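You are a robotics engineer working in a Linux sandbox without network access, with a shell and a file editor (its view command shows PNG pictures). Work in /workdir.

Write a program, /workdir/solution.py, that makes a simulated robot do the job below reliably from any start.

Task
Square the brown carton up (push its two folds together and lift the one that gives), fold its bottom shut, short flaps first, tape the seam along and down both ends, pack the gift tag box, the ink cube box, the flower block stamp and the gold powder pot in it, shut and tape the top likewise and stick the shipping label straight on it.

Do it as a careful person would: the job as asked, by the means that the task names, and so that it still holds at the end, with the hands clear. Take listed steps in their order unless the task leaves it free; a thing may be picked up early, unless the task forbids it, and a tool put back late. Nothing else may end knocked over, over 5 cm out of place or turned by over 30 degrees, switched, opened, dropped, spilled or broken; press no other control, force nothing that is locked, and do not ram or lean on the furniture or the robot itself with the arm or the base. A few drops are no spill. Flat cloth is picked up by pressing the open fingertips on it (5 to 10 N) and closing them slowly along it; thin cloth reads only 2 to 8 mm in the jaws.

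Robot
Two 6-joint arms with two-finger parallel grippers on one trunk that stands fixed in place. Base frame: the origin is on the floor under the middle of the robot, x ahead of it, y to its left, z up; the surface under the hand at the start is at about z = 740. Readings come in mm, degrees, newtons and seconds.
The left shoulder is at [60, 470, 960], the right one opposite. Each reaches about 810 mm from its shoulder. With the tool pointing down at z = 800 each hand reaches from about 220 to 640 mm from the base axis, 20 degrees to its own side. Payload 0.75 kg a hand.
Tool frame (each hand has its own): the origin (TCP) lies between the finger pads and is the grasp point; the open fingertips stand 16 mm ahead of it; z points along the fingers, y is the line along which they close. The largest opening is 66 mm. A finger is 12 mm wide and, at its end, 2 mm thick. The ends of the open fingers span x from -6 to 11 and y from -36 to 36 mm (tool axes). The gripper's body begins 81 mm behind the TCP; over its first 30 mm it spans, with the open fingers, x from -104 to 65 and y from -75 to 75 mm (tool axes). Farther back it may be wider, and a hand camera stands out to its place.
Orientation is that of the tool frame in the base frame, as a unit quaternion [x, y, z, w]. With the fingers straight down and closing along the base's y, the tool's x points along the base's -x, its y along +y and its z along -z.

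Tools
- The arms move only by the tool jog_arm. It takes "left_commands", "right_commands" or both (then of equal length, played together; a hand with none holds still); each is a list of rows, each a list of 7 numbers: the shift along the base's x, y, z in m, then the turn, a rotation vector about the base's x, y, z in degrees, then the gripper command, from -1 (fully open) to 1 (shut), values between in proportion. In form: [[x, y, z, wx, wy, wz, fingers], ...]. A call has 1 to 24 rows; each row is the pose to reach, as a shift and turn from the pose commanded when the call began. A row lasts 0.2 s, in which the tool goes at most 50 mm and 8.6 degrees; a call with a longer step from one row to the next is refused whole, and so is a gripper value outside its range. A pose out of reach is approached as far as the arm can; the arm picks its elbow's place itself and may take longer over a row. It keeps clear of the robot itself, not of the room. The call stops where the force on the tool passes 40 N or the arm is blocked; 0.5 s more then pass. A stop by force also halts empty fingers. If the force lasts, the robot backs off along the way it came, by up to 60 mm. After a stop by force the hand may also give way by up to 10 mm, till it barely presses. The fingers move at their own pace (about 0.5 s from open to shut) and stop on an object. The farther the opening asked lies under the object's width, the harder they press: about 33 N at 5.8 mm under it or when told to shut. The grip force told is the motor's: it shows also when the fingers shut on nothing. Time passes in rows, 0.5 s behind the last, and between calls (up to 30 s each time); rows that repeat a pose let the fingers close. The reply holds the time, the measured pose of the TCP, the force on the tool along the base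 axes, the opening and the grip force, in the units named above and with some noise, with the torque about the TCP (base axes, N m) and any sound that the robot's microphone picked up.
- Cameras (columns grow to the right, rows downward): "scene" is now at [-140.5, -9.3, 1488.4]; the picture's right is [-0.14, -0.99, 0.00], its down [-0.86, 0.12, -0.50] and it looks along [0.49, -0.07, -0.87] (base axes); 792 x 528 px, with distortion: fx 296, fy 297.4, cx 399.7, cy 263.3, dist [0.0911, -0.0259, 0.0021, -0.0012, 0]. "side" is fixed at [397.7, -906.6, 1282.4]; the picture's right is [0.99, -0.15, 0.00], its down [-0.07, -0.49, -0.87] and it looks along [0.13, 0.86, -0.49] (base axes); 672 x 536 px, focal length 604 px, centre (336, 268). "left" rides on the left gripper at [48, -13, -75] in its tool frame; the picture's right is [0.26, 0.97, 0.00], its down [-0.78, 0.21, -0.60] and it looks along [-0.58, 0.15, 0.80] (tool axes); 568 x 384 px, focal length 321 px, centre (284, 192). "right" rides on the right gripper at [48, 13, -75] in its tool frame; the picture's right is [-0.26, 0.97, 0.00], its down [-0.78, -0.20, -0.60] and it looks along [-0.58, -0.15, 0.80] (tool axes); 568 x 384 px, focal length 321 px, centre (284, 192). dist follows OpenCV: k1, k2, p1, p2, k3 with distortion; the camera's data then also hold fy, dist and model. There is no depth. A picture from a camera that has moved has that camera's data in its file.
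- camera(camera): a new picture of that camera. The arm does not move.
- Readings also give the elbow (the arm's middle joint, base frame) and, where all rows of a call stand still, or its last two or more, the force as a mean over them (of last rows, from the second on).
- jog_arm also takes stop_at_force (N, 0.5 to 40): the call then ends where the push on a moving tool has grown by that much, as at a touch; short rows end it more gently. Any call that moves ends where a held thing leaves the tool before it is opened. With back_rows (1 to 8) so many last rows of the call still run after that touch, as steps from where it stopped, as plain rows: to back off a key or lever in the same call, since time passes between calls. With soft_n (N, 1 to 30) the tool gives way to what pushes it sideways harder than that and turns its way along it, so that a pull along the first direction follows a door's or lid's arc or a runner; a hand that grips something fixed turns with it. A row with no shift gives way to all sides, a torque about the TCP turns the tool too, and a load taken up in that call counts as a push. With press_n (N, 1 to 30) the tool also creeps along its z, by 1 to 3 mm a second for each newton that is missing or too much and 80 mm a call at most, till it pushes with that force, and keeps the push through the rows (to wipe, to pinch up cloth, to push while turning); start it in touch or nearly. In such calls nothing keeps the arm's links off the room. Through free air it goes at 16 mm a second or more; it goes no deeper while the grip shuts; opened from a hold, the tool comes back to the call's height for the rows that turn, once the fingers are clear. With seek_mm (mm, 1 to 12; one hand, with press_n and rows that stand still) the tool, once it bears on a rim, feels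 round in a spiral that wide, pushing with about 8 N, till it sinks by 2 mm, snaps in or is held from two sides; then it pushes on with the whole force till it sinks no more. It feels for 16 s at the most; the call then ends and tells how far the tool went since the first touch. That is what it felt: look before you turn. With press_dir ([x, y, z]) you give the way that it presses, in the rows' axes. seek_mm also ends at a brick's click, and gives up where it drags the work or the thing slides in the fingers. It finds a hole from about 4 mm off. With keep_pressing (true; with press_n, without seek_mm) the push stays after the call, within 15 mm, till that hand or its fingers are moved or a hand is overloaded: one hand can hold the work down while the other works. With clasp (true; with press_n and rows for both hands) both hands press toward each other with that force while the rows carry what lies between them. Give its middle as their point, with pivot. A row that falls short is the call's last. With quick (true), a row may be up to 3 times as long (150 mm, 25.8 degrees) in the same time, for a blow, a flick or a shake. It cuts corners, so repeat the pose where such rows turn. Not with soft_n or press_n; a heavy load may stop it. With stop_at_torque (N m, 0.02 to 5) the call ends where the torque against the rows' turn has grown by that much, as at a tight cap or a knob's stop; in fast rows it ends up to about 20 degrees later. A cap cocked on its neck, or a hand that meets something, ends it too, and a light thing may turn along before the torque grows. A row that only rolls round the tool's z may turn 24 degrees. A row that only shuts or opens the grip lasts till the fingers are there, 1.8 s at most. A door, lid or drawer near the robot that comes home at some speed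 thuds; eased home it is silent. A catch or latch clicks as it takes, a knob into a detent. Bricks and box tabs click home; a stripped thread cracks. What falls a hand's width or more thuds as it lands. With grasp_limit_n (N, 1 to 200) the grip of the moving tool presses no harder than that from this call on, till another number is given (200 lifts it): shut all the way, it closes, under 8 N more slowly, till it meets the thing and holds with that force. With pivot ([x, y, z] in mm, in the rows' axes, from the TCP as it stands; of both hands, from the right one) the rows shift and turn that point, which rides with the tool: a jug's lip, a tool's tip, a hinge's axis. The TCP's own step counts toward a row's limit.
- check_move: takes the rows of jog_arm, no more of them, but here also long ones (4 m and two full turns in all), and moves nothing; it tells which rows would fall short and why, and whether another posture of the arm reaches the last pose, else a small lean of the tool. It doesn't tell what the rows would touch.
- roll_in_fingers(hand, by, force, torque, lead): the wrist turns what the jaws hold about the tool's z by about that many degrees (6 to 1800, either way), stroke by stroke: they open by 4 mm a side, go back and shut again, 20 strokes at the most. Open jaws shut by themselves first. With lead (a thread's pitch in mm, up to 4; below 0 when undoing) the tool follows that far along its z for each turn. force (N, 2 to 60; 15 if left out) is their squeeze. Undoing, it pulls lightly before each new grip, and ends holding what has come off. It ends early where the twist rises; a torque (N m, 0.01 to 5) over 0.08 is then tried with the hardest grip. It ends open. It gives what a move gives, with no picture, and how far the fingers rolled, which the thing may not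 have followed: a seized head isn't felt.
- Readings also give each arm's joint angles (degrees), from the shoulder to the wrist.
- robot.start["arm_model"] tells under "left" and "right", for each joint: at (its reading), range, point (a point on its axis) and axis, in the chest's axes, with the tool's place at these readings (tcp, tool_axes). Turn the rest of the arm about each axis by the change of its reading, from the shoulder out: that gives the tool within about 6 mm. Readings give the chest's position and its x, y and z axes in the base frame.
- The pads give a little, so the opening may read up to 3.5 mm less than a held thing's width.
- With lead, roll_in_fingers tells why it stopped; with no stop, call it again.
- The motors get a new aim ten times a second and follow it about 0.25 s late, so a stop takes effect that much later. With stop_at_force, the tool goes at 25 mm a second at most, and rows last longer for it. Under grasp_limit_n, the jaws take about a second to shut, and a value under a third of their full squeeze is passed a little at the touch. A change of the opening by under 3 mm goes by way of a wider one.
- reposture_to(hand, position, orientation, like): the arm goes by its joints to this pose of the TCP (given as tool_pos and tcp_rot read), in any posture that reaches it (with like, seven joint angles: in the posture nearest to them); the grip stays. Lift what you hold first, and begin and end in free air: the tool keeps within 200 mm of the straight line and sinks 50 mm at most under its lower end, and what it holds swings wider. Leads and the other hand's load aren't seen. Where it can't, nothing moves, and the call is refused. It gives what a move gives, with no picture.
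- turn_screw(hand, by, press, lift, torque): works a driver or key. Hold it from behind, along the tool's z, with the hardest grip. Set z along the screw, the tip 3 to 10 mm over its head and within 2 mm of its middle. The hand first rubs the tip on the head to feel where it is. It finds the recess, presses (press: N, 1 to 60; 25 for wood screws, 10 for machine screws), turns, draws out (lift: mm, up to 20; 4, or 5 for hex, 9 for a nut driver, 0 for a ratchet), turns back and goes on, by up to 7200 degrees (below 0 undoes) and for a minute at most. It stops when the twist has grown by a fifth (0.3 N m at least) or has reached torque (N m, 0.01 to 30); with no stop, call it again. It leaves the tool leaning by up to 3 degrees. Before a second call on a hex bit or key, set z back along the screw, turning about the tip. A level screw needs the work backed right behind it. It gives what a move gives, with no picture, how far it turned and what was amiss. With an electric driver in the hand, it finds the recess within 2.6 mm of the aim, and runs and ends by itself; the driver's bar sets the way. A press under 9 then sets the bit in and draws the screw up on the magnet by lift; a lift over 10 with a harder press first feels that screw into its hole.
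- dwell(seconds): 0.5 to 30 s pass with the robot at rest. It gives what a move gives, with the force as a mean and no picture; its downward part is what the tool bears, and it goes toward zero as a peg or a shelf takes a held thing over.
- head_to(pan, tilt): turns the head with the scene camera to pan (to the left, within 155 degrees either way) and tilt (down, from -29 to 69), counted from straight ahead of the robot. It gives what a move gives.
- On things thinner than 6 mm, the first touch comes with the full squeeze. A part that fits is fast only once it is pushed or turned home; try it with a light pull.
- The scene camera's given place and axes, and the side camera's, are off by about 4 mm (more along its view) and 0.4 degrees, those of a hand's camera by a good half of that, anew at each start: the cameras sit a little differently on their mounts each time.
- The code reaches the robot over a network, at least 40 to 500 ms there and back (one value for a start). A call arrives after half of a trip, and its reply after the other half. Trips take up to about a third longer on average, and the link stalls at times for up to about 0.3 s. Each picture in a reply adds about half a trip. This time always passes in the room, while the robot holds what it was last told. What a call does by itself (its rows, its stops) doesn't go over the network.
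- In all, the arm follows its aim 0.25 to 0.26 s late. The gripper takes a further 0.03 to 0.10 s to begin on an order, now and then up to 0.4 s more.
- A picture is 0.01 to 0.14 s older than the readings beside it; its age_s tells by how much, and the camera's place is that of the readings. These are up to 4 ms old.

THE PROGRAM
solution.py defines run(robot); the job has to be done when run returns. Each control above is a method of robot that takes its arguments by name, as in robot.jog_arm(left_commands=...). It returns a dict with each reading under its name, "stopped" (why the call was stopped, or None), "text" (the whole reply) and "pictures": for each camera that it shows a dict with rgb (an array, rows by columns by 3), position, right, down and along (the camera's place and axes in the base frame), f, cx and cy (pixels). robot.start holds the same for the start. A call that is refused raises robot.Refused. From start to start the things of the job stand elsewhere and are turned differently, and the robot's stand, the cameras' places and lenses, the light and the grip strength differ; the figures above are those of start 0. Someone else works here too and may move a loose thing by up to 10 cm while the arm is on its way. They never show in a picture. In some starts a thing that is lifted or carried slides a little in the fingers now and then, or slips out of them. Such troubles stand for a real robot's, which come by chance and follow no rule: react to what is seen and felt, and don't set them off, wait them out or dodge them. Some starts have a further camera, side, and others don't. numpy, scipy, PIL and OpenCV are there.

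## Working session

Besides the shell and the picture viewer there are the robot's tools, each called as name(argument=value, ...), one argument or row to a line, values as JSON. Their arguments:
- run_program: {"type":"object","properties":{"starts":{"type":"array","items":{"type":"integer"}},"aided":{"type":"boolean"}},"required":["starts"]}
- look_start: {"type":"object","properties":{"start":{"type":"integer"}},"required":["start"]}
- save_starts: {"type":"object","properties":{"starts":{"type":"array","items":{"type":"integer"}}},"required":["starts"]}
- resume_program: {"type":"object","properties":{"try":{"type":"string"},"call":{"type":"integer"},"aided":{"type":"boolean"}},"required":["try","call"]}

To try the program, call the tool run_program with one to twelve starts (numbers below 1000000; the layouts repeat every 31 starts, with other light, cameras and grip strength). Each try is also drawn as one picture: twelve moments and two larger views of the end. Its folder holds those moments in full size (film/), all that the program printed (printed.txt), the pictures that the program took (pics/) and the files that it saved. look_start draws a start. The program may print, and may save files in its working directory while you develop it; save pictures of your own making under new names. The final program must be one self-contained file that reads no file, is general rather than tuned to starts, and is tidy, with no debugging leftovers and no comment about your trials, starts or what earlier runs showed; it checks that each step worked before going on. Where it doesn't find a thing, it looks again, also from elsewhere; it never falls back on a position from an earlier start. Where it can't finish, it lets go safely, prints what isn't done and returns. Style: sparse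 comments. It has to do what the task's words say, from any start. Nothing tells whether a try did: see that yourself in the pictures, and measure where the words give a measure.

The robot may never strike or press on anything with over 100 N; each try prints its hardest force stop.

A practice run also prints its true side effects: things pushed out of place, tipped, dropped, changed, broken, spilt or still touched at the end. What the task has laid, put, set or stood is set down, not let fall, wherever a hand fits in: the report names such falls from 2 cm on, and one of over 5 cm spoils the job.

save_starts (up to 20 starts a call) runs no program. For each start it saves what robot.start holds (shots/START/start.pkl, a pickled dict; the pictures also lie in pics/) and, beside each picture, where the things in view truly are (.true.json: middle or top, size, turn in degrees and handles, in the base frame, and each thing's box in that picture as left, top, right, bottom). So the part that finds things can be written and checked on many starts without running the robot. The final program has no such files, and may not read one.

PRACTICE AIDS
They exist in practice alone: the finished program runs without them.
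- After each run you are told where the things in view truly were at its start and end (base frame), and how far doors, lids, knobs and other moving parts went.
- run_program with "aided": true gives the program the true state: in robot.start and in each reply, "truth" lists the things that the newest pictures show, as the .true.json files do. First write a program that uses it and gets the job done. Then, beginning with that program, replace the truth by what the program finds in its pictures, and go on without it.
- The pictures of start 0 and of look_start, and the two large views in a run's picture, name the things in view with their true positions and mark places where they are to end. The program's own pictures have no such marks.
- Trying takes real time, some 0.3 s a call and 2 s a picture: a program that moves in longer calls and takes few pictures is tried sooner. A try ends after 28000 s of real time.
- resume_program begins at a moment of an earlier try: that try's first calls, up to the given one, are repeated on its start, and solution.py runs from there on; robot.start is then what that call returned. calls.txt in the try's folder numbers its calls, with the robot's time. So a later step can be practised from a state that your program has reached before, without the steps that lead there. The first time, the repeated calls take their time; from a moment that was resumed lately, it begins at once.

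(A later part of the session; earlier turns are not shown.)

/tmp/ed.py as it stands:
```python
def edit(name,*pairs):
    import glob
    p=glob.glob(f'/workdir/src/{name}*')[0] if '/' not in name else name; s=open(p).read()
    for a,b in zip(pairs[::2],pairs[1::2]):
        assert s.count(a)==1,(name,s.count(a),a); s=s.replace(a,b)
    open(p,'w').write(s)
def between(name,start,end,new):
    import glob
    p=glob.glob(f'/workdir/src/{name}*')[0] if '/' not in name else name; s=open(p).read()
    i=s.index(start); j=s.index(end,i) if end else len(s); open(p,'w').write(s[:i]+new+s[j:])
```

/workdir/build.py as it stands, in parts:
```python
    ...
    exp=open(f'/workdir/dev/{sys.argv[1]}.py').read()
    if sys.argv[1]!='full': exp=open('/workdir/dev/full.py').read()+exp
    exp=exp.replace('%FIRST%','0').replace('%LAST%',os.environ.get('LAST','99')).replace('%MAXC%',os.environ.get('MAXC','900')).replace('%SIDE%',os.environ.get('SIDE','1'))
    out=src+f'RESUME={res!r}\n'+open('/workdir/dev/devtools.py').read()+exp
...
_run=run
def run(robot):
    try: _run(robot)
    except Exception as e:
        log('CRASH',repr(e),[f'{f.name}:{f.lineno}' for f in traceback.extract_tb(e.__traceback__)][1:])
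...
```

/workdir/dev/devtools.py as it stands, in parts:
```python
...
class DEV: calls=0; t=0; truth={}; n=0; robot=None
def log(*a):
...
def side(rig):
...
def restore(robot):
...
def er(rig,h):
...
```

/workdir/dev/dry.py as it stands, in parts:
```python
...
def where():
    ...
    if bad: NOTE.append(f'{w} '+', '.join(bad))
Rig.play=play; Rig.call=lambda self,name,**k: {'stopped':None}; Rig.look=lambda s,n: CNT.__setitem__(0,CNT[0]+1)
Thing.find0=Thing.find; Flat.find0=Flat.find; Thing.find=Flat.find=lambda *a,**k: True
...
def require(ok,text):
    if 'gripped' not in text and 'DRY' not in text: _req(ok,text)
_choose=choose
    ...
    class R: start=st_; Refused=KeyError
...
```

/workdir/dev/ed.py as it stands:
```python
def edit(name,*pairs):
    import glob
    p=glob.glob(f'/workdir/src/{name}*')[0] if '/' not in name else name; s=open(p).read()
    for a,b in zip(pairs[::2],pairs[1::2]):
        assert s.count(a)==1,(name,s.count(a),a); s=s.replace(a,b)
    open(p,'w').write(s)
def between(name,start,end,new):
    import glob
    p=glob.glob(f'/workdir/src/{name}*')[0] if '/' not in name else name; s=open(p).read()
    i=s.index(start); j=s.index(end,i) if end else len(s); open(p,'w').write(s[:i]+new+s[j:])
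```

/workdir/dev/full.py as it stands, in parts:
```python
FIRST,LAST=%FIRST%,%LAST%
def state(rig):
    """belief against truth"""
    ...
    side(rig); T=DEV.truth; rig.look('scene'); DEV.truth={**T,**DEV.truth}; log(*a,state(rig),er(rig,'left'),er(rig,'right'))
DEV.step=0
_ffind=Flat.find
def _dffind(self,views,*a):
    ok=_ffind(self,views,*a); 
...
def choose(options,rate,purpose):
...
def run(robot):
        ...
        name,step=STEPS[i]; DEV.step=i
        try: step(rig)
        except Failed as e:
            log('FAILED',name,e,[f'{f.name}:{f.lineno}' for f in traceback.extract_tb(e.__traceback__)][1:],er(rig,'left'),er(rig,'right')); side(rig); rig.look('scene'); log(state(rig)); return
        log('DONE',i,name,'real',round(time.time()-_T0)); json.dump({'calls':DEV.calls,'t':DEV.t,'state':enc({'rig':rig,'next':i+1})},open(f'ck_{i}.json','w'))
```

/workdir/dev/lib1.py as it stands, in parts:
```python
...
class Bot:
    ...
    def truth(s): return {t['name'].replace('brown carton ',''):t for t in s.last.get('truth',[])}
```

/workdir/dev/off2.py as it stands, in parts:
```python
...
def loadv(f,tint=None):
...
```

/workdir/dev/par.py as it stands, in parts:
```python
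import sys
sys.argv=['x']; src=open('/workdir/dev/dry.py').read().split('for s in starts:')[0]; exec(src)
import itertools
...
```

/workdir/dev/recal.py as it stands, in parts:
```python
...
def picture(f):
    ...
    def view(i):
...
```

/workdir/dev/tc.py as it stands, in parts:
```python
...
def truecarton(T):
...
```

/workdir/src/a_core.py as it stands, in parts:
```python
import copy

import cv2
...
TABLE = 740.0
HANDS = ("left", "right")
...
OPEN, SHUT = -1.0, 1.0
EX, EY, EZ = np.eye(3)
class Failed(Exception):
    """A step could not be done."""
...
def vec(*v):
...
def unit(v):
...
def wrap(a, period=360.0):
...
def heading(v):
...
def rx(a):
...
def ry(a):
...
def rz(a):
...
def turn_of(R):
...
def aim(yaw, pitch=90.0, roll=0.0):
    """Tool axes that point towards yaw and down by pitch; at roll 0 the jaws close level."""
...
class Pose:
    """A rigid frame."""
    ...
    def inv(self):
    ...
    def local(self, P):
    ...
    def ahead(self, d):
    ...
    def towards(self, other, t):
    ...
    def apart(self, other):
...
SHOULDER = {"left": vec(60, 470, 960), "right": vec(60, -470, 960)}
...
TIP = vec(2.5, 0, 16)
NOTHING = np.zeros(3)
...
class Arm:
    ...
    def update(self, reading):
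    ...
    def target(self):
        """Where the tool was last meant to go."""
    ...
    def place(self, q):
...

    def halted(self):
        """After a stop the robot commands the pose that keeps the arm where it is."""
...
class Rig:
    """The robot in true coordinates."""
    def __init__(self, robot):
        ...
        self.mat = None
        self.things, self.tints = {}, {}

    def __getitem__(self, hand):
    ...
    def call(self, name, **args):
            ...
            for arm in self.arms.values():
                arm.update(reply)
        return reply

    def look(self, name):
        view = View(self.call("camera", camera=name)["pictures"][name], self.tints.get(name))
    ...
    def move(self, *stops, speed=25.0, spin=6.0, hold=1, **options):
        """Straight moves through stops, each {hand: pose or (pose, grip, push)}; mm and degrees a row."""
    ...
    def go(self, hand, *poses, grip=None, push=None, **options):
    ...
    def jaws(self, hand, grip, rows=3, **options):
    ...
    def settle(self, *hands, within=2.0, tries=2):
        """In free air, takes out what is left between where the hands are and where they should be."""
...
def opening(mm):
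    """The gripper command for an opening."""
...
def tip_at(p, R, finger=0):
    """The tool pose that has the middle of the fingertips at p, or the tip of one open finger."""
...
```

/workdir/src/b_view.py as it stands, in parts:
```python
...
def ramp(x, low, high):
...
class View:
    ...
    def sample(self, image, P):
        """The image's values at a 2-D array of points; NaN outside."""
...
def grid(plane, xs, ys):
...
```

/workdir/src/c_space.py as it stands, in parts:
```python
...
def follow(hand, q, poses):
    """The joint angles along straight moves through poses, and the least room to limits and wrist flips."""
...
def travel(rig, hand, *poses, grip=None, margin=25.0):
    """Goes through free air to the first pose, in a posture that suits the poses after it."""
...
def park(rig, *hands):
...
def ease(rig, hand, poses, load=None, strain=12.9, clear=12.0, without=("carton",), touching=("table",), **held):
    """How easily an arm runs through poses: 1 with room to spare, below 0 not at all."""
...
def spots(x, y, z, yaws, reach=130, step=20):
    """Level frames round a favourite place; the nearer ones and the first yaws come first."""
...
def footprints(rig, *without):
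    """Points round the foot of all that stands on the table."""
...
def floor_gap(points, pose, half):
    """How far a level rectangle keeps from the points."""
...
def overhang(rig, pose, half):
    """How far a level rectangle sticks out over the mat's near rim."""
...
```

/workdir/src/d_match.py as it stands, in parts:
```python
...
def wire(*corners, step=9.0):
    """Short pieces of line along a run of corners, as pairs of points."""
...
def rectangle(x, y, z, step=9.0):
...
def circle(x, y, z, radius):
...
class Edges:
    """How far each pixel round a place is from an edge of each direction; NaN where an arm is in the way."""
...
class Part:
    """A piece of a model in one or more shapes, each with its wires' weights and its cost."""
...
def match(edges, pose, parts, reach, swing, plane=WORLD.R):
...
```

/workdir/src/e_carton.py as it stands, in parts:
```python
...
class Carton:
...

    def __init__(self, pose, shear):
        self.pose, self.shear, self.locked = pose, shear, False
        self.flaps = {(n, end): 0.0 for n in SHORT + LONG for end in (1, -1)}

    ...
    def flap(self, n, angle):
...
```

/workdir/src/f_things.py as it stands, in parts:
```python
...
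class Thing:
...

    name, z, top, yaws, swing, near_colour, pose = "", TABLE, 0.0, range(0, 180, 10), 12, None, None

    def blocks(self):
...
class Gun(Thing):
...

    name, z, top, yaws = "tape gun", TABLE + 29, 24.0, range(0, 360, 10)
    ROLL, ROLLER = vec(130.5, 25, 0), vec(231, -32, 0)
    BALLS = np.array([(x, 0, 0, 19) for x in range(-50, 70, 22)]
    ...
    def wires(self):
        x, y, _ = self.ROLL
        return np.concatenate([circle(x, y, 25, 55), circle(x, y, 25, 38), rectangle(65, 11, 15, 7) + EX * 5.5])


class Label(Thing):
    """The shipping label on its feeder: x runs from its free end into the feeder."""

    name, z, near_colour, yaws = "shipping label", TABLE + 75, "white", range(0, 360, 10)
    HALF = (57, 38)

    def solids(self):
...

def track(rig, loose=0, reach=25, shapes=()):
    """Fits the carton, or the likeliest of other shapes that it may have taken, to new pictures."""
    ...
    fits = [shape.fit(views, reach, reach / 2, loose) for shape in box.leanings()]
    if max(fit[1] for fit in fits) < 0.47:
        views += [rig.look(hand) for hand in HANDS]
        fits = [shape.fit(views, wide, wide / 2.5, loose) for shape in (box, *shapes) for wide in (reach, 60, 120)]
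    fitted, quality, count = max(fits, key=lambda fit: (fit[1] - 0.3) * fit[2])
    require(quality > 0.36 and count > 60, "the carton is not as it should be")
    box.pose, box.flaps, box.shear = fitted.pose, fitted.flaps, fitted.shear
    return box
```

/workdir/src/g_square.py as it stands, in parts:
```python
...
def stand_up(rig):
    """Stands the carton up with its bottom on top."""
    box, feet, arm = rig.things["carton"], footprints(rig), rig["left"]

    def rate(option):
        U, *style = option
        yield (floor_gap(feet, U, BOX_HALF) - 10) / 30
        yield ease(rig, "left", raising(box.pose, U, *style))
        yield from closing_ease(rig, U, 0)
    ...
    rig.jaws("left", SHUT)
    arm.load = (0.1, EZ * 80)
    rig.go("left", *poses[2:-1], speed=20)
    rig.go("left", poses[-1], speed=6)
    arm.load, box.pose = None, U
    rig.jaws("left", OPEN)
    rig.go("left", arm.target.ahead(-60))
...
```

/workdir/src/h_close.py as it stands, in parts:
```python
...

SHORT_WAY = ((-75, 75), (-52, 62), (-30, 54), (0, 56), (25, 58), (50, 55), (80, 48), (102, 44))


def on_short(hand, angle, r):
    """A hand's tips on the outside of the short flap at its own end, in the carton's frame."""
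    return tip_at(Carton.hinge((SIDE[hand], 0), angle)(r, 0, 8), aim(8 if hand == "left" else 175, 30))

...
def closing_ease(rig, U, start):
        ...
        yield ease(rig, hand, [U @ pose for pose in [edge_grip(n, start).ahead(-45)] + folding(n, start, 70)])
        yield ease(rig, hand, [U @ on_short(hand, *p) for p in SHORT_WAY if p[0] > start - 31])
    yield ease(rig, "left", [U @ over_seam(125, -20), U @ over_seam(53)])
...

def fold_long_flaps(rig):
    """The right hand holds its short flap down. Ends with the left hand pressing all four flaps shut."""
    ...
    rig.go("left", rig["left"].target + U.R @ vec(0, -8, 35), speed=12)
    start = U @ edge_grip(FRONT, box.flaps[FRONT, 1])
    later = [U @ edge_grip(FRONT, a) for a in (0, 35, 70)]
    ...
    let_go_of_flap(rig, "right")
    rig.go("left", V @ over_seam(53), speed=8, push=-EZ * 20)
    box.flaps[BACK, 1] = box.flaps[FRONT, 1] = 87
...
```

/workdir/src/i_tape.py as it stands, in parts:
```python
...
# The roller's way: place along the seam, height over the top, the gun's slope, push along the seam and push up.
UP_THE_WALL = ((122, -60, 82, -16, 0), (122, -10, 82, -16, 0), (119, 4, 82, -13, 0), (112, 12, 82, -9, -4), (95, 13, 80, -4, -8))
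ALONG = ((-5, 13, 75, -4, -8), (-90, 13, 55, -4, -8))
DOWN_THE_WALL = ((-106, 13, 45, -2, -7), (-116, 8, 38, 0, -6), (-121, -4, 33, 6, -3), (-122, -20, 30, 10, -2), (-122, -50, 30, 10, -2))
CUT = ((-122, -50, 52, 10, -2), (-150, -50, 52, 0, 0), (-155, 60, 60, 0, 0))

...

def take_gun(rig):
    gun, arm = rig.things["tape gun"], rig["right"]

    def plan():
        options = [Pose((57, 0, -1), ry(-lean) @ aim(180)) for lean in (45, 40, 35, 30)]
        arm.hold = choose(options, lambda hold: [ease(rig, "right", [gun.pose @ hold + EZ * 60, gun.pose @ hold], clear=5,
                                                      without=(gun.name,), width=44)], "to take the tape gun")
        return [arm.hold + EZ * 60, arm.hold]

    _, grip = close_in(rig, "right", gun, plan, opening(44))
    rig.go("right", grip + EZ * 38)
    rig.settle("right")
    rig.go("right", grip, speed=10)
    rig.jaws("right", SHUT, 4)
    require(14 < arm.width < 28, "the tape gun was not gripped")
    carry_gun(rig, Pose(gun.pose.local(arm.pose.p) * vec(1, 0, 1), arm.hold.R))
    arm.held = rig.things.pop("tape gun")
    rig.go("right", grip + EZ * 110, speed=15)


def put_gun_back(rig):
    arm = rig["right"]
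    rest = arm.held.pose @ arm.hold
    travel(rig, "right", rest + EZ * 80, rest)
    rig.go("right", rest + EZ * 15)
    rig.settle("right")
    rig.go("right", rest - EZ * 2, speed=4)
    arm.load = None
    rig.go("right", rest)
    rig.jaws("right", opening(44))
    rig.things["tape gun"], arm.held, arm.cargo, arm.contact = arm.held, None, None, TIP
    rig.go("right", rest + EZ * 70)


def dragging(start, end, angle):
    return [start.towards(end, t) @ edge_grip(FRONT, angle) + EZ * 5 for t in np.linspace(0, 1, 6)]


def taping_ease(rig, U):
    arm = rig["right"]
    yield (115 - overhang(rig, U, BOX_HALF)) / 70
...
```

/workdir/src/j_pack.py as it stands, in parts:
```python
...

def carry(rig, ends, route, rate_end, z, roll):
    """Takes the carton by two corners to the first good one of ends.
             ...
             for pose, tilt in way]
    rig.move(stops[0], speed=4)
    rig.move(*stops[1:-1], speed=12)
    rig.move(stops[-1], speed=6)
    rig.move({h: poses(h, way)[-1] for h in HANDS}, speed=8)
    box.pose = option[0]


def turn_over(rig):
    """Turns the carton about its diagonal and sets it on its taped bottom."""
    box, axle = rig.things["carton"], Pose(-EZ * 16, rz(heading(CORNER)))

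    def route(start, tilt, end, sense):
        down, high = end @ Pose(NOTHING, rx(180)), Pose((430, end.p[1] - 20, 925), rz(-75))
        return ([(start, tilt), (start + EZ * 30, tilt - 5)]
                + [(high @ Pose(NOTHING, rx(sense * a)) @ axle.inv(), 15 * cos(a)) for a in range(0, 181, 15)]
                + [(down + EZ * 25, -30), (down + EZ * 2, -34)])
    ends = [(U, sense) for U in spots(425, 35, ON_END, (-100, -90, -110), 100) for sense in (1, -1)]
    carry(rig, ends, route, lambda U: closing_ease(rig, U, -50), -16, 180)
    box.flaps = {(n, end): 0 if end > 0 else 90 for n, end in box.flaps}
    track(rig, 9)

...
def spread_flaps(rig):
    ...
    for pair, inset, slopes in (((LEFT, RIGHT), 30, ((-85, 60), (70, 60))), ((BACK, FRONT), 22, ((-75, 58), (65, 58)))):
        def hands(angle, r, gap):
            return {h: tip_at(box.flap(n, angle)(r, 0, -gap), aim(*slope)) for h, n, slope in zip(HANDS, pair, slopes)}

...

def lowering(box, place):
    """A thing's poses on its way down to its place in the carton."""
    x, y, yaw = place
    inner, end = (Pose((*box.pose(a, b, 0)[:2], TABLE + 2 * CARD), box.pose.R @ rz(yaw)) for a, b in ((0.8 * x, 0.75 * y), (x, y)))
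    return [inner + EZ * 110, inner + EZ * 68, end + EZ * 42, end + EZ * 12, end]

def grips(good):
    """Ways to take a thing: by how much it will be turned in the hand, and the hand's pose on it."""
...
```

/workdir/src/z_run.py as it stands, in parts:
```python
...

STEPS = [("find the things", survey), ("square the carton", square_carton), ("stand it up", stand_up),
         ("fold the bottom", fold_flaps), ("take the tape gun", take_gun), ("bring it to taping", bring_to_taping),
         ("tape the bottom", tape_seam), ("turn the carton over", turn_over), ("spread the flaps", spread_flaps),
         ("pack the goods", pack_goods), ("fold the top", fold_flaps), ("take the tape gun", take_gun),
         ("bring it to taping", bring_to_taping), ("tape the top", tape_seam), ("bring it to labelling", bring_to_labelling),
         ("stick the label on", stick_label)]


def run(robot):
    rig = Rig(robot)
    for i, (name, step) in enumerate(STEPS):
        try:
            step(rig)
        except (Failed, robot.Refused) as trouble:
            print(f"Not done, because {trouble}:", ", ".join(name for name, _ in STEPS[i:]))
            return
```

View /workdir/v/a.png

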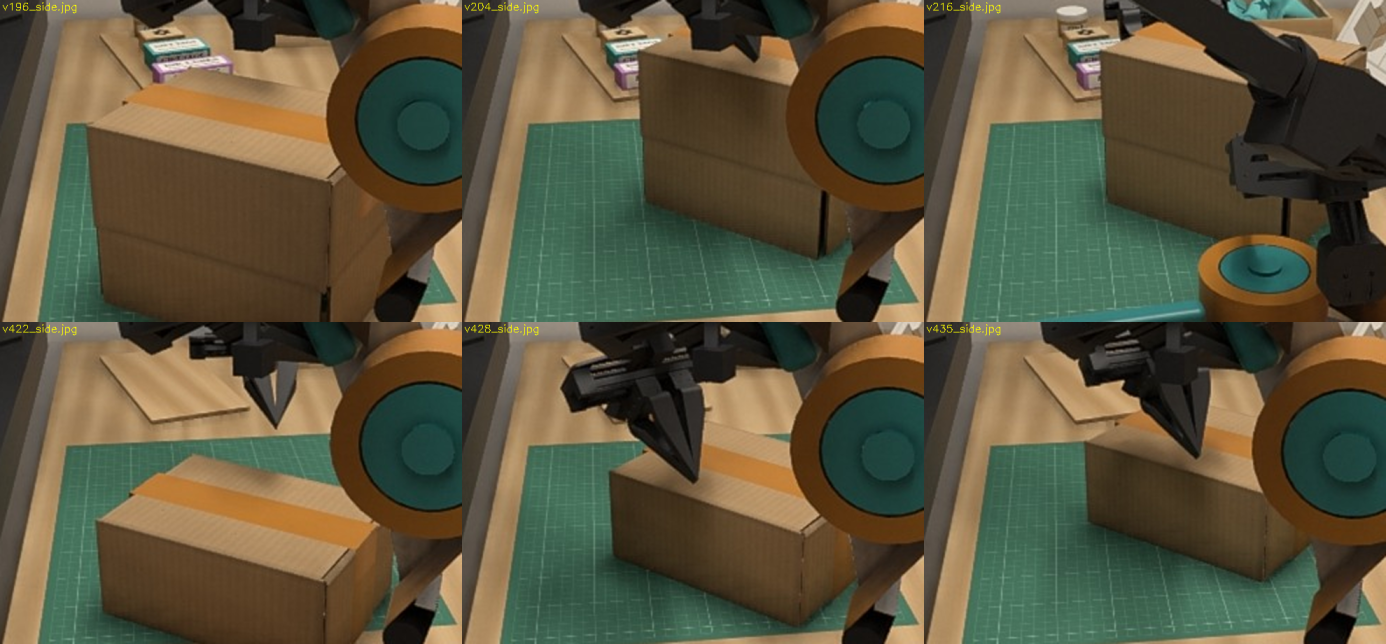

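```bash
cd /workdir/dev; cp -r ../src ../dev/src_067; cat > e2.py <<'EOF'
from ed import *
edit('a_','''        self.things, self.tints = {}, {}
''','''        self.things, self.tints, self.heard = {}, {}, ""
''','''                arm.update(reply)
        return reply
''','''                arm.update(reply)
        self.heard += "".join(line for line in reply["text"].splitlines() if line.startswith("heard"))
        return reply
''','''    def halted(self):''','''    def release(self):
        """Forgets what the hand held, and returns it."""
        thing, self.held, self.cargo, self.load, self.contact = self.held, None, None, None, TIP
        return thing

    def halted(self):''')
edit('e_','''    def __init__(self, pose, shear):
        self.pose, self.shear, self.locked = pose, shear, False
''','''    locked, taped, site, expected = False, False, None, ()

    def __init__(self, pose, shear=0):
        self.pose, self.shear = pose, shear
''')
edit('f_','''    name, z, top, yaws = "tape gun", TABLE + 29, 24.0, range(0, 360, 10)
''','''    name, z, top, yaws, home = "tape gun", TABLE + 29, 24.0, range(0, 360, 10), None
''','''rectangle(65, 11, 15, 7) + EX * 5.5])
''','''rectangle(65, 11, 15, 7) + EX * 5.5])

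    def wires_in_hand(self):
        (x, y, _), (a, b, _) = self.ROLL, self.ROLLER
        tape = [wire((x + 50, y + 23, z), (a - 12, b - 6, z), (a, b - 13, z), step=6) for z in (25, -25)]
        return np.concatenate([circle(x, y, z, radius) for z, radius in ((25, 55), (25, 38), (-25, 55))] + tape
                              + [wire((a + 6.5, b - 11, -25), (a + 6.5, b - 11, 25), step=6)]
                              + [wire((-60, s, z), (50, s, z)) for s in (-9, 9) for z in (14, -14)])
''','''def track(rig, loose=0, reach=25, shapes=()):''','''def put_down(rig, hand, place, grip):
    """Sets what a hand holds down at a place."""
    arm = rig[hand]
    rest = place @ arm.hold
    travel(rig, hand, rest + EZ * 80, rest)
    rig.go(hand, rest + EZ * 15)
    rig.settle(hand)
    rig.go(hand, rest - EZ * 2, speed=4)
    require(arm.width > 10, f"the {arm.held.name} slipped out")
    thing = arm.release()
    thing.pose, rig.things[thing.name] = place, thing
    rig.go(hand, rest)
    rig.jaws(hand, grip)
    rig.go(hand, rest + EZ * 70)


def track(rig, loose=0, reach=25):''',
'''    if max(fit[1] for fit in fits) < 0.47:
        views += [rig.look(hand) for hand in HANDS]
        fits = [shape.fit(views, wide, wide / 2.5, loose) for shape in (box, *shapes) for wide in (reach, 60, 120)]
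''','''    if max(fit[1] for fit in fits) < (0.42 if box.shut() else 0.47) or box.expected:
        views += [rig.look(hand) for hand in HANDS]
        fits += [shape.fit(views, wide, wide / 2.5, loose) for shape in (box, *box.expected) for wide in (reach, 60, 120)]
''','''    box.pose, box.flaps, box.shear = fitted.pose, fitted.flaps, fitted.shear
''','''    box.pose, box.flaps, box.shear, box.taped = fitted.pose, fitted.flaps, fitted.shear, fitted.taped
    box.expected = ()
''')
edit('g_','''    box, feet, arm = rig.things["carton"], footprints(rig), rig["left"]

    def rate(option):
        U, *style''','''    box, feet, arm = rig.things["carton"], footprints(rig), rig["left"]
    if box.pose.R[2, 2] > 0.9:
        return

    def rate(option):
        U, *style''','''    arm.load = (0.1, EZ * 80)
''','''    arm.load, box.expected = (0.1, EZ * 80), [Carton(U), Carton(box.pose.towards(U, 0.5) + NOTHING)][:1]
'''.replace('[Carton(U), Carton(box.pose.towards(U, 0.5) + NOTHING)][:1]','[Carton(U)]'),'''    arm.load, box.pose = None, U
''','''    arm.load, box.pose, box.expected = None, U, ()
''')
edit('h_','''(80, 48), (102, 44))
''','''(80, 48), (102, 44))
OVERFOLDED = (122, 43)
''','''aim(8 if hand == "left" else 175, 30))''','''aim(8 if hand == "left" else 175, max(30, angle - 72)))''',
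'''for p in SHORT_WAY if p[0] > start - 31])''','''for p in SHORT_WAY + (OVERFOLDED,) if p[0] > start - 31])''')
between('h_','def fold_long_flaps','    start = U @ edge_grip(FRONT','''def fold_short_flaps(rig):
    """Both hands bend the short flaps in past level. Ends with the open left hand holding both down."""
    box = rig.things["carton"]
    way = [p for p in SHORT_WAY if p[0] > min(box.flaps[LEFT, 1], box.flaps[RIGHT, 1], 50) - 40]
    for h in HANDS:
        poses = [box.pose @ on_short(h, *p) for p in way + [OVERFOLDED]]
        travel(rig, h, poses[0].ahead(-20), *poses, grip=SHUT, margin=15)
    U = track(rig, 15).pose
    rig.move(*[{h: U @ on_short(h, *p) for h in HANDS} for p in way], speed=10)
    rig.move({h: (U @ on_short(h, *OVERFOLDED), None, -EZ * 5) for h in HANDS}, speed=6, spin=4)
    rig.call("dwell", seconds=10)
    rig.move({h: U @ on_short(h, *way[-1]) for h in HANDS}, speed=8)
    box.shear, box.locked = 0, True
    rig.go("left", U @ on_short("left", 60, 50), U @ on_short("left", 60, 50).ahead(-60), speed=15)
    box.flaps[LEFT, 1], box.flaps[RIGHT, 1] = 60, 93
    travel(rig, "left", U @ over_shorts(-28, 132), U @ over_shorts(0, 37), grip=OPEN, margin=12)
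    U = track(rig, 15).pose
    rig.go("left", U @ over_shorts(-28, 120))
    rig.settle("left", within=1)
    rig.go("left", *[U @ over_shorts(*p) for p in ((-28, 100), (-22, 75), (-10, 54))], speed=8)
    box.flaps[LEFT, 1] = 85
    U = track(rig).pose
    rig.go("left", U @ over_shorts(0, 50), speed=5)
    rig.settle("left", within=1.5)
    rig.go("left", U @ over_shorts(0, 37), speed=5)
    rig.go("right", U @ on_short("right", 60, 48), U @ on_short("right", 60, 48).ahead(-80), speed=15)
    box.flaps[LEFT, 1] = box.flaps[RIGHT, 1] = 93


def fold_long_flaps(rig):
    """The back flap takes the short ones over from the left hand. Ends with that hand pressing all four shut."""
    box = rig.things["carton"]
    angle = pinch_flap(rig, "right", BACK, *[box.pose @ edge_grip(BACK, a) for a in (0, 35, 70)])
    U = box.pose
    rig.go("right", *[U @ pose for pose in folding(BACK, angle, 42)], speed=8, push=-EZ * 3)
    box.flaps[BACK, 1] = 30
    require(track(rig, 36).flaps[BACK, 1] > 24, "a short flap is in the back flap's way")
    rig.go("left", rig["left"].target + U.R @ vec(0, -8, 35), speed=12)
''')
between('h_','''    rig.go("left", V @ over_seam(53), speed=8, push=-EZ * 20)''',None,'''    press_shut(rig, V)


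def press_shut(rig, U):
    rig.go("left", U @ over_seam(53), speed=8, push=-EZ * 20)
    require(U.local(rig["left"].tip)[2] < 64, "the flaps do not lie flat")
    rig.things["carton"].set_shut()
    return track(rig).pose


def fold_flaps(rig):
    flaps = rig.things["carton"].flaps
    if flaps[BACK, 1] < 32 or flaps[FRONT, 1] < 22:
        fold_short_flaps(rig)
        fold_long_flaps(rig)


''')
edit('i_','((122, -60, 82, -16, 0), (122, -10','((122, -52, 82, -16, 0), (122, -10','(-122, -50, 30, 10, -2))','(-122, -44, 30, 10, -2))',
'CUT = ((-122, -50, 52, 10, -2), (-150, -50, 52, 0, 0), (-155, 60, 60, 0, 0))','''CUT = ((-122, -44, 52, 10, -2), (-150, -44, 52, 0, 0), (-155, 60, 60, 0, 0))
WAITING = (175, 60, 82)
WHOLE_WAY = (WAITING,) + UP_THE_WALL + ALONG + DOWN_THE_WALL + CUT''')
between('i_','def take_gun',None,'''def take_gun(rig):
    """Grips the gun's handle close to the roll; the caller lifts it."""
    gun, arm = rig.things["tape gun"], rig["right"]

    def plan():
        options = [Pose((57, 0, -1), ry(-lean) @ aim(180)) for lean in (45, 40, 35, 30)]
        arm.hold = choose(options, lambda hold: [ease(rig, "right", [gun.pose @ hold + EZ * 60, gun.pose @ hold], clear=5,
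                                                      without=(gun.name,), width=44)], "to take the tape gun")
        return [arm.hold + EZ * 60, arm.hold]

    _, grip = close_in(rig, "right", gun, plan, opening(44))
    rig.go("right", grip + EZ * 38)
    rig.settle("right")
    rig.go("right", grip, speed=10)
    rig.jaws("right", SHUT, 4)
    require(14 < arm.width < 28, "the tape gun was not gripped")
    carry_gun(rig, Pose(gun.pose.local(arm.pose.p) * vec(1, 0, 1), arm.hold.R))
    arm.held, gun.home = rig.things.pop("tape gun"), gun.home or gun.pose


def check_hold(rig):
    """The gun may have turned or slid between the pads: its hold is fitted to a picture."""
    arm = rig["right"]
    require(arm.width > 10, "the tape gun slipped out")
    gun, pad = arm.pose @ arm.hold.inv(), Pose(arm.hold.p, np.eye(3))
    part = Part([arm.held.wires_in_hand() - pad.p],
                blocks=[(pad.inv() @ pose, half) for pose, half in arm.held.solids()[:5]])
    edges = Edges(rig.look("scene"), gun(110, 0, 0), 200, None)
    pose, _, quality, _ = match([edges], gun @ pad, [part], 10, 24, gun.R @ rx(90))
    if quality > 0.5:
        slid = pose.p - arm.pose.p
        pose.p = arm.pose.p + slid * ramp(np.linalg.norm(slid), 6, 12)
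        carry_gun(rig, pad @ pose.inv() @ arm.pose)


def dragging(start, end, angle):
    return [start.towards(end, t) @ edge_grip(FRONT, angle) + EZ * 5 for t in np.linspace(0, 1, 6)]


def taping_site(rig):
    """A place for the carton where the right arm is strong enough for the gun."""
    box, feet, arm = rig.things["carton"], footprints(rig), rig["right"]

    def rate(U):
        yield floor_gap(feet, U, BOX_HALF) / 20
        yield (115 - overhang(rig, U, BOX_HALF)) / 70
        yield ease(rig, "right", [U @ rolling(s, -52, 82) @ arm.hold for s in (145, 122)], arm.load, 12.4, 4)
        yield ease(rig, "right", [U @ rolling(*p) @ arm.hold for p in WHOLE_WAY], arm.load, 13.6, 4)
        yield ease(rig, "left", [U @ over_seam(125), U @ over_seam(53)])
        yield ease(rig, "left", [U @ on_back_flap(85).ahead(-20), U @ on_back_flap(51)])
        yield ease(rig, "left", hooking(U, 0, 85), strain=13.6)
        yield ease(rig, "left", dragging(box.pose, U, 45))

    return choose(spots(425, -115, box.pose.p[2], (-35, -45, -25, -55), 100), rate, "to tape the carton")


def drag_to_site(rig):
    """The left hand drags the carton by a long flap."""
    box = rig.things["carton"]
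    if box.shut():
        rig.go("left", box.pose @ over_seam(125, -12), speed=12)
        box.flaps[BACK, 1] = box.flaps[FRONT, 1] = 45
        track(rig, 21)
    if box.pose.apart(box.site)[0] > 15 or box.pose.apart(box.site)[1] > 6:
        angle = pinch_flap(rig, "left", FRONT, *dragging(box.pose, box.site, box.flaps[FRONT, 1]))
        rig.go("left", *dragging(box.pose, box.site, angle), box.site @ edge_grip(FRONT, angle), speed=12)
        box.pose = box.site
        let_go_of_flap(rig, "left")


def lay_tape(rig):
    """The left hand holds the flaps down while the gun goes up one end, along the seam and down the other."""
    box, arm = rig.things["carton"], rig["right"]
    travel(rig, "left", box.pose @ over_seam(125), box.pose @ over_seam(53), grip=OPEN, margin=15)
    U = track(rig, 15).pose
    rig.go("left", U @ over_seam(120))
    rig.settle("left", within=1)
    rig.go("left", U @ over_seam(80), push=-EZ * 5, speed=10)
    U = press_shut(rig, U)

    def roll(*way, **options):
        rig.heard = ""
        rig.move(*[{"right": (U @ rolling(*p) @ arm.hold, None, U.R[:, 0] * p[3] + EZ * p[4])} for p in way], **options)
        return rig.heard

    for deeper in (0, 3, 6):
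        check_hold(rig)
        roll((150, 20, 82, 0, 0), (145, -52, 82, 0, 0))
        rig.settle("right")
        roll((125, -52, 82, 0, 0), speed=4)
        if "rip" in roll(*[(s - deeper, z, slope, push - deeper, 0) for s, z, slope, push, _ in UP_THE_WALL[:2]], speed=4):
            break
        roll((150, -10, 82, 0, 0), (*WAITING, 0, 0))
    roll(*UP_THE_WALL[2:], speed=4)
    roll(ALONG[0], speed=7)
    rig.go("left", rig["left"].target + EZ * 40, speed=10)
    travel(rig, "left", U @ on_back_flap(85).ahead(-20), U @ on_back_flap(51), grip=SHUT, margin=15)
    rig.go("left", U @ on_back_flap(70))
    rig.go("left", U @ on_back_flap(51), push=-EZ * 18, speed=6)
    roll(ALONG[1], speed=7)
    roll(*DOWN_THE_WALL, speed=4)
    if "snap" not in roll(CUT[0], speed=5, spin=3):
        roll((-122, -44, 62, 10, -2), speed=5, spin=3)
    roll(CUT[1], speed=5)
    roll(CUT[2])
    rig.go("left", rig["left"].target + EZ * 50)
    travel(rig, "right", Pose((480, -340, 900), rz(-20)) @ rolling(0, -TOP, 60) @ arm.hold)


def tape_cover(view, box):
    """Of the lengths of seam in sight, the share that is more orange than the card beside it."""
    r, _, b = cv2.split(view.smooth + 3)
    across = np.arange(-60, 61, 4.0)
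    orange = view.sample(np.where(view.brown > 0.8, np.log(r / b), np.nan).astype(np.float32),
                         grid(box.pose + EZ * TOP, np.arange(-95, 96, 10.0), across))
    gain = [np.median(strip) - np.median(card) for row in orange
            for strip, card in [[part[np.isfinite(part)] for part in (row[np.abs(across) < 10], row[np.abs(across) > 36])]]
            if len(strip) > 2 and len(card) > 4]
    return np.mean(np.array(gain) > 0.2) if len(gain) > 8 else 0


def tape_seam(rig):
    box, arm = rig.things["carton"], rig["right"]
    if arm.held is None:
        take_gun(rig)
        box.site = taping_site(rig)
        rig.go("right", arm.target + EZ * 110, speed=15)
    travel(rig, "right", *[box.site @ rolling(*p) @ arm.hold for p in WHOLE_WAY])
    drag_to_site(rig)
    lay_tape(rig)
    box.taped = tape_cover(rig.look("scene"), track(rig)) > 0.8
    require(box.taped, "the tape does not cover the seam")


def clear_gun_place(rig, gun):
    """The left hand pulls the carton away from where the gun belongs."""
    box = rig.things["carton"]
    home = np.concatenate([(gun.home @ pose)(rectangle(*half[:2], 0, 12)[:, 0]) for pose, half in gun.solids()])
    for _ in range(6):
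        U = box.pose
        if floor_gap(home, U, BOX_HALF) > 18:
            return
        goal = unit(U.R.T @ vec(440 - U.p[0], 150, 0))
        strokes = []
        for s in sorted((0, 20, 35, 50, 60), key=lambda s: -unit([-s, WIDTH + 7, 0]) @ goal):
            way = U.R @ unit([-s, WIDTH + 7, 0])
            far = next((d for d in range(0, 85, 5) if floor_gap(home, U + way * d, BOX_HALF) > 34), 85)
            strokes.append((hooking(U, s, far), U + way * far))
        poses, end = choose(strokes, lambda stroke: [1.5 * ease(rig, "left", stroke[0], strain=13.6)], "to pull the carton")
        travel(rig, "left", *poses, grip=SHUT, margin=12)
        rig.go("left", *poses[1:], speed=10)
        box.pose = end
        track(rig, reach=35)
    raise Failed("the tape gun's place could not be cleared")


def return_gun(rig):
    arm = rig["right"]
    gun = arm.held or rig.things["tape gun"]
    if arm.held is None and (gun.pose.apart(gun.home)[0] > 25 or gun.pose.apart(gun.home)[1] > 12):
        take_gun(rig)
        rig.go("right", arm.target + EZ * 110, speed=15)
    if arm.held is not None:
        clear_gun_place(rig, gun)
        put_down(rig, "right", gun.home, opening(44))
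    gun.home = None


''')
edit('j_','''    rig.move(*stops[1:-1], speed=12)
''','''    rig.move(*stops[1:-1], speed=12)
''','''    box, axle = rig.things["carton"], Pose(-EZ * 16, rz(heading(CORNER)))
''','''    box, axle = rig.things["carton"], Pose(-EZ * 16, rz(heading(CORNER)))
    if not box.taped:
        return
    turned = Carton(Pose((425, 35, ON_END), rz(-100)))
    turned.flaps.update({(n, -1): 90.0 for n in SHORT + LONG})
''','''    carry(rig, ends, route, lambda U: closing_ease(rig, U, -50), -16, 180)
    box.flaps = {(n, end): 0 if end > 0 else 90 for n, end in box.flaps}
''','''    carry(rig, ends, route, lambda U: closing_ease(rig, U, -50), -16, 180, [turned])
    box.flaps, box.taped = turned.flaps, False
''','def carry(rig, ends, route, rate_end, z, roll):','def carry(rig, ends, route, rate_end, z, roll, expected=()):',
'''    rig.move(stops[0], speed=4)
''','''    rig.move(stops[0], speed=4)
    box.expected = expected
''','''    box.pose = option[0]
''','''    box.pose, box.expected = option[0], ()
''','''        def hands(angle, r, gap):
''','''        if max(box.flaps[n, 1] for n in pair) < -30:
            continue

        def hands(angle, r, gap):
''')
between('j_','def grips(good)',None,'''def holding(good, less, lean=0):
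    """The hand's pose on a thing, by some degrees less steep than it likes best and leaning sideways."""
    *_, pitch, off = PLACES[good.name]
    return tip_at((off, 0, good.top - 15), rx(lean) @ aim(0, pitch - less))


def grips(good):
    """Ways to take a thing: by how much it is turned in the hand, and the hand's slopes."""
    away = heading(good.pose.p - SHOULDER["left"]) - good.pose.yaw
    turns = sorted((0, 180), key=lambda a: abs(wrap(a - away)))
    if good.round:
        turns = [away + a for a in (0, 30, -30, 60, -60, 90, -90)]
    slopes = ((0, 0), (8, 0), (0, 8), (0, -8), (8, 8), (8, -8), (16, 0), (24, 0), (8, 16), (8, -16))
    return [(a, less, lean) for less, lean in slopes for a in turns]


def grip_ease(rig, good, turned, less, lean):
    grip, width = good.pose @ Pose(NOTHING, rz(turned)) @ holding(good, less, lean), good.size[1]
    yield 1.2 - abs(lean) / 25
    yield ease(rig, "left", [grip + EZ * 60, grip], strain=13.6, clear=2, without=(good.name,),
               touching=("table", "board"), width=min(66, width + 16))
    yield ease(rig, "left", [pose @ holding(good, less) for pose in lowering(rig.things["carton"], good)],
               strain=13.6, clear=0, without=(good.name, "carton"), width=width)


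def take_good(rig, good):
    arm, (length, width, height), chosen = rig["left"], good.size, []

    def plan():
        chosen[:] = choose(grips(good), lambda option: grip_ease(rig, good, *option), f"to grip the {good.name}")
        grip = Pose(NOTHING, rz(chosen[0])) @ holding(good, *chosen[1:])
        return [grip + EZ * 60, grip]

    above, grip = close_in(rig, "left", good, plan, opening(min(66, width + 16)))
    rig.go("left", above - EZ * 25)
    rig.settle("left", within=1)
    rig.go("left", grip, speed=12)
    rig.jaws("left", SHUT)
    require(-7 < arm.width - width < 7, f"the {good.name} was not gripped")
    good.pose = good.pose @ Pose(NOTHING, rz(chosen[0]))
    arm.held, arm.hold = rig.things.pop(good.name), holding(good, chosen[1])
    arm.cargo = np.array([(*arm.hold.local((s, 0, height / 2)), width / 2)
                          for s in np.linspace(-0.5, 0.5, 4) * (length - width)])
    rig.go("left", grip + EZ * 70, speed=15)


def stow(rig):
    """Sets what the left hand holds on the carton's floor."""
    box, arm = rig.things["carton"], rig["left"]
    good, width = arm.held, arm.held.size[1]
    travel(rig, "left", *[pose @ arm.hold for pose in lowering(box, good)], margin=15)
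    way = lowering(track(rig), good)
    rig.go("left", *[pose @ arm.hold for pose in way[:-1]], speed=12)
    rig.settle("left", within=1)
    rig.go("left", way[-1] @ arm.hold, speed=5)
    require(arm.width > width - 8, f"the {good.name} slipped out")
    require(arm.pose.p[2] - arm.target.p[2] < 12, f"the {good.name} did not reach the carton's floor")
    rig.jaws("left", opening(width + 7))
    good.pose, good.z, good.packed = way[-1], way[-1].p[2], True
    rig.things[good.name] = arm.release()
    rig.go("left", way[-1] @ arm.hold + EZ * 25, way[0] @ arm.hold + EZ * 10, speed=15)
    rig.look("left")


def pack_goods(rig):
    """In the order of the list, except that a thing which hems another in goes before it."""
    if rig["left"].held is not None:
        stow(rig)
    while waiting := [rig.things[name] for name in PLACES if not rig.things[name].packed]:
        views = [rig.look("scene")]
        for good in waiting:
            good.find(views, good.pose.p, 120)
        take_good(rig, choose(waiting, lambda good: [0.4 + max(min(grip_ease(rig, good, *way)) for way in grips(good)[:28])],
                              "to grip the goods"))
        stow(rig)
    for name in PLACES:
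        del rig.things[name]


''')
edit('j_','''def lowering(box, place):
    """A thing's poses on its way down to its place in the carton."""
    x, y, yaw = place
''','''def lowering(box, good):
    """A thing's poses on its way down to its place in the carton."""
    x, y, yaw = PLACES[good.name][:3]
''')
between('z_','STEPS = ',None,'''STEPS = [("find the things", survey), ("square the carton", square_carton), ("stand it up", stand_up),
         ("fold the bottom", fold_flaps), ("tape the bottom", tape_seam), ("put the gun back", return_gun),
         ("turn the carton over", turn_over), ("spread the flaps", spread_flaps), ("pack the goods", pack_goods),
         ("fold the top", fold_flaps), ("tape the top", tape_seam), ("put the gun back", return_gun),
         ("bring the carton to the label", bring_to_labelling), ("stick the label on", stick_label)]


def back_off(rig, hand):
    """Takes a hand out of touch. It lets go of the carton, but keeps a loose thing that it still holds."""
    arm = rig[hand]
    arm.halted()
    if arm.held is not None and arm.width < 10:
        thing, lost = arm.held, arm.pose @ arm.hold.inv()
        thing.pose, thing.lost = Pose((*lost.p[:2], thing.z), rz(lost.yaw)), True
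        rig.things[thing.name] = arm.release()
    if arm.held is None:
        arm.release()
        rig.jaws(hand, min(arm.grip, opening(arm.width + 14)))
    start = arm.target
    ways = [[start + EZ * 90], [start.ahead(-50) + EZ * 50]]
    if arm.held is None:
        ways.insert(0, [start.ahead(-50), start.ahead(-50) + EZ * 30])
    for way in ways:
        if follow(hand, arm.goal, [arm.base.inv() @ pose for pose in [start] + way])[1] > 0:
            return rig.go(hand, *way, speed=12)


def recover(rig):
    """After a mishap, takes the hands away and looks where things have got to."""
    for hand in HANDS:
        with contextlib.suppress(Stopped):
            back_off(rig, hand)
    park(rig, *[hand for hand in HANDS if rig[hand].held is None])
    carton = rig.things.get("carton")
    if isinstance(carton, Flat):
        carton.angle = max(carton.angle, 6)
        seek(rig, "left", carton, rig.mat.p, 0)
    elif carton is not None:
        if carton.shut() and not carton.taped:
            carton.flaps[BACK, 1] = carton.flaps[FRONT, 1] = 60
        track(rig, 0 if carton.taped else 45, 35)
    for thing in list(rig.things.values()):
        if isinstance(thing, Thing) and thing.lost:
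            find_lost(rig, thing)


def find_lost(rig, thing):
    hand = "right" if isinstance(thing, Gun) else "left"
    if isinstance(thing, Good):
        thing.z = TABLE + 4
        thing.pose.p[2] = thing.z
    seek(rig, hand, thing, thing.pose.p, 250)
    thing.lost = False
    if isinstance(thing, Good):
        thing.packed = floor_gap(thing.pose.p[None], rig.things["carton"].pose, BOX_HALF) < 0


def attempt(rig, step, tries=4):
    for count in range(tries):
        try:
            if count:
                recover(rig)
            return step(rig)
        except (Failed, rig.robot.Refused):
            if count == tries - 1:
                raise


def let_go(rig):
    """Puts back what the hands hold and takes them clear."""
    for hand in HANDS:
        thing = rig[hand].held
        with contextlib.suppress(Failed, rig.robot.Refused):
            back_off(rig, hand)
            if isinstance(rig[hand].held, Gun):
                return_gun(rig)
            elif rig[hand].held is not None:
                put_down(rig, hand, thing.pose, OPEN)
    for hand in HANDS:
        with contextlib.suppress(Failed, rig.robot.Refused):
            park(rig, hand)


def run(robot):
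    rig = Rig(robot)
    for i, (_, step) in enumerate(STEPS):
        try:
            attempt(rig, step)
        except (Failed, robot.Refused) as trouble:
            if rig.things:
                let_go(rig)
            print(f"Not done, because {trouble}:", ", ".join(name for name, _ in STEPS[i:]))
            return
''')
edit('a_','import copy\n','import contextlib\nimport copy\n')
edit('f_','''    name, z, top, yaws, swing, near_colour, pose = "", TABLE, 0.0, range(0, 180, 10), 12, None, None
''','''    name, z, top, yaws, swing, near_colour = "", TABLE, 0.0, range(0, 180, 10), 12, None
    pose, lost = None, False
''')
edit('/workdir/dev/full.py','''        try: step(rig)
        except Failed as e:
            log('FAILED',name,e,[f'{f.name}:{f.lineno}' for f in traceback.extract_tb(e.__traceback__)][1:],er(rig,'left'),er(rig,'right')); side(rig); rig.look('scene'); log(state(rig)); return
''','''        try: attempt(rig,logged(step,name))
        except (Failed,robot.Refused) as e:
            log('GAVE UP',name); let_go(rig); side(rig); rig.look('scene'); log(state(rig)); return
''','''def run(robot):
    S=restore(robot); rig=DEV.rig=S['rig'] if S else Rig(robot); first=S['next'] if S else 0
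''','''def logged(step,name):
    def f(rig):
        try: return step(rig)
        except (Failed,rig.robot.Refused) as e:
            log('FAILED',name,e,[f'{f.name}:{f.lineno}' for f in traceback.extract_tb(e.__traceback__)][1:],er(rig,'left'),er(rig,'right')); side(rig); rig.look('scene'); log(state(rig)); raise
    return f
recover=logged(recover,'recover')
_hold=check_hold
def check_hold(rig):
    h=rig['right'].hold; _hold(rig); d=h.inv()@rig['right'].hold; T=DEV.truth.get('teal tape gun'); G=rig['right'].pose@rig['right'].hold.inv()
    log('hold',d.p,turn_of(d.R),'tilt',np.degrees(np.arccos(G.R[2,2])).round(1),T and T['tilt'])
_cover=tape_cover
def tape_cover(*a):
    c=_cover(*a); log('cover',c); return c
def run(robot):
    S=restore(robot); rig=DEV.rig=S['rig'] if S else Rig(robot); first=FIRST or (S['next'] if S else 0)
    if S: prepare(rig)
''','DEV.step=0\n','''DEV.step=0
def prepare(rig): rig.heard=''
''')
edit('/workdir/build.py',"replace('%FIRST%','0')","replace('%FIRST%',os.environ.get('FIRST','0'))")
edit('/workdir/dev/dry.py',"if 'gripped' not in text and 'DRY' not in text","if 'gripped' not in text and 'slipped' not in text and 'cover' not in text","Rig.play=play;","check_hold=lambda rig: None; tape_cover=lambda *a: 1\nRig.heard=property(lambda s:'rip snap',lambda s,v:None)\nRig.play=play;")
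EOF
python3 e2.py; grep -n "FAILED\|in the back" dry.py | head; cat > t7.py <<'EOF'
import os
exec(open('/workdir/dev/tt.py').read())
for run in ('067_start5','067_start27','067_start3','067_start2','065_start1'):
    T={}; out=[]
    for f in sorted(glob.glob(f'/workdir/runs/{run}/v*_scene.pkl')):
        v=loadv(f); T={**{k:t for k,t in T.items() if 'flap' in k},**v.truth}
        if sum('flap' in k or 'wall' in k for k in v.truth)<3: continue
        try: box=truecarton(v.truth); b2=truecarton(T)
        except Exception: continue
        box.flaps=b2.flaps
        if abs(box.pose.R[2,2])<.99 or min(box.flaps[n,1] for n in LONG)<30: continue
        box.set_shut(); got,q,c=box.fit([v],25,12,0)
        out.append(f'{f[-13:-10]}:{tape_cover(v,got):.2f}')
    print(run,*out)
EOF
python3 t7.py
```

```text
70:        except Failed as e: NOTE.append(f'FAILED {name}: {e} '+str([f'{f.name}:{f.lineno}' for f in traceback.extract_tb(e.__traceback__)][1:4])); break
067_start5 136:0.00 143:0.00 147:0.00 155:0.00 158:0.00 168:0.00 174:0.00 195:1.00 199:1.00 203:1.00 215:1.00 368:0.00 375:0.00 384:0.00 387:0.00 395:0.00 400:0.00 421:1.00 425:1.00 431:1.00 436:1.00
067_start27 141:0.00 148:0.00 155:0.00 165:0.00 168:0.00 177:0.00 184:0.00 205:1.00 209:1.00 213:1.00 228:1.00 392:0.00 397:0.00 405:0.00 408:0.00 416:0.00 423:0.00 444:1.00 448:1.00 454:1.00 471:1.00 476:1.00
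067_start3 163:0.00 170:0.00 175:0.00 184:0.00 187:0.00 197:0.00 204:0.00 225:1.00 229:1.00 233:1.00 245:1.00
067_start2 137:0.00 144:0.00 148:0.00 156:0.00 159:0.00 168:0.00 173:0.00 193:0.00 207:0.00
065_start1 137:0.00 144:0.00 148:0.00 156:0.00 160:0.00 169:0.00 174:0.00 192:1.00 197:1.00 209:1.00
```

```bash
cd /workdir/dev; python3 - <<'EOF'
from ed import *
edit('i_','''(*WAITING, 0, 0))
''','''(*WAITING, 0, 0))
    else:
        raise Failed("the tape did not take")
''')
EOF
cd ..; (timeout 560 python3 dev/dry.py 0 1 2 3 4 5 6 7 > v/d1.txt 2>&1 & timeout 560 python3 dev/dry.py 8 9 10 11 12 13 14 > v/d2.txt 2>&1; wait); cat v/d1.txt v/d2.txt | cut -c1-170
```

```text
0 mat [500. -36.] F [510.  61.] -95 [363, 2936] 17s
    put_down:1496 r:tape gun -12
    to move the carton #263 [1.0, 1.0, 1.0, 1.0, 1.0, 0.8, 1.0, 1.0, 1.0]
1 mat [496. -28.] F [486.  75.] -84 [383, 3145] 19s
    to square the carton #7 [0.6, 0.8, 1.0, 0.5, 0.5, 1.0, 1.0, 1.0]
    lift_fold:1635 r:tape gun -3
    lift_fold:1639 r:tape gun -0
    lift_fold:1645 l:room -0
    put_down:1496 r:tape gun -12
2 mat [556. -32.] F [491.  62.] -102 [371, 2989] 20s
    put_down:1496 r:tape gun -12
    to move the carton #263 [1.0, 1.0, 1.0, 1.0, 1.0, 0.8, 1.0, 1.0, 1.0]
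3 mat [408.  16.] F [453.  85.] -179 [401, 3366] 22s
    ease_creases:1617 r:tape gun -2
    put_down:1496 r:tape gun -12
    to move the carton #51 [1.0, 1.0, 1.0, 0.8, 1.0, 0.9, 1.0, 1.0, 1.0]
    to clasp the carton #3 [1.0, 0.5]
4 mat [456. -28.] F [511.2  86.3] -104 [381, 3129] 19s
    put_down:1496 r:tape gun -12
    to move the carton #263 [1.0, 1.0, 1.0, 1.0, 1.0, 0.8, 1.0, 1.0, 1.0]
5 mat [400.  64.] F [414. 180.] -122 [386, 3175] 25s
    put_down:1496 r:tape gun -12
    to move the carton #3 [1.0, 1.0, 0.8, 1.0, 1.0, 0.6, 1.0, 1.0, 1.0]
    take_good:2189 l:room 21 q4 3 step 31 T 4.2
    to clasp the carton #3 [1.0, 0.5]
6 mat [452. 112.] F [440. 225.] -90 [387, 3188] 16s
    put_down:1496 r:tape gun -12
    to move the carton #17 [0.6, 1.0, 0.6, 1.0, 1.0, 0.5, 1.0, 1.0, 1.0]
7 mat [508. -32.] F [506.2  83.3] -109 [226, 1834] 16s
    put_down:1496 r:tape gun -12
    to move the carton #263 [1.0, 1.0, 1.0, 1.0, 1.0, 0.8, 1.0, 1.0, 1.0]
    to grip the flower block stamp #16 [0.6, 1.0, 0.6]
    FAILED pack the goods: there is no room to grip the goods ['pack_goods:2218', 'choose:34', 'choose:957']
8 mat [444. 116.] F [437. 188.] -83 [286, 2310] 17s
    to square the carton #25 [1.0, 1.0, 1.0, 0.7, 0.6, 1.0, 1.0, 1.0]
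    put_down:1496 r:tape gun -12
    to move the carton #271 [0.5, 1.0, 0.9, 1.0, 1.0, 0.5, 0.5, 1.0, 1.0]
    to grip the ink cube box #16 [0.6, 0.4, 1.0]
    pinch_flap:1755 l:room -0
    FAILED tape the top: there is no room to take the tape gun ['tape_seam:2003', 'take_gun:1887', 'close_in:1471']
9 mat [444.  12.] F [403.6 114.9] -75 [384, 3147] 25s
    put_down:1496 r:tape gun -12
    to move the carton #263 [1.0, 1.0, 1.0, 1.0, 1.0, 0.8, 1.0, 1.0, 1.0]
    to clasp the carton #3 [1.0, 0.5]
10 mat [400.   8.] F [373.1  81.1] -85 [385, 3169] 20s
    put_down:1496 r:tape gun -12
    to move the carton #51 [1.0, 1.0, 1.0, 0.8, 1.0, 0.9, 1.0, 1.0, 1.0]
    to clasp the carton #3 [1.0, 0.5]
11 mat [452.  20.] F [452. 138.] -91 [383, 3142] 21s
    put_down:1496 r:tape gun -12
    to move the carton #263 [1.0, 1.0, 1.0, 1.0, 0.9, 0.8, 1.0, 1.0, 1.0]
    to clasp the carton #3 [1.0, 0.5]
12 mat [396.  16.] F [353. 133.] -103 [384, 3149] 27s
    put_down:1496 r:tape gun -12
    to move the carton #51 [1.0, 1.0, 1.0, 0.8, 1.0, 0.9, 1.0, 1.0, 1.0]
    to take the label #16 [0.2]
    to clasp the carton #3 [1.0, 0.5]
    stick_label:2276 r:room -7
13 mat [448.  12.] F [451. 120.] -88 [383, 3170] 20s
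    ease_creases:1617 r:tape gun -2
    put_down:1496 r:tape gun -12
    to move the carton #51 [1.0, 1.0, 1.0, 0.8, 1.0, 0.9, 1.0, 1.0, 1.0]
    to clasp the carton #3 [1.0, 0.5]
fake gun
14 mat [500. 116.] F [461. 254.] -74 [389, 3210] 19s
    put_down:1496 r:tape gun -12
    to move the carton #17 [1.0, 1.0, 0.6, 1.0, 1.0, 0.5, 1.0, 1.0, 1.0]
```

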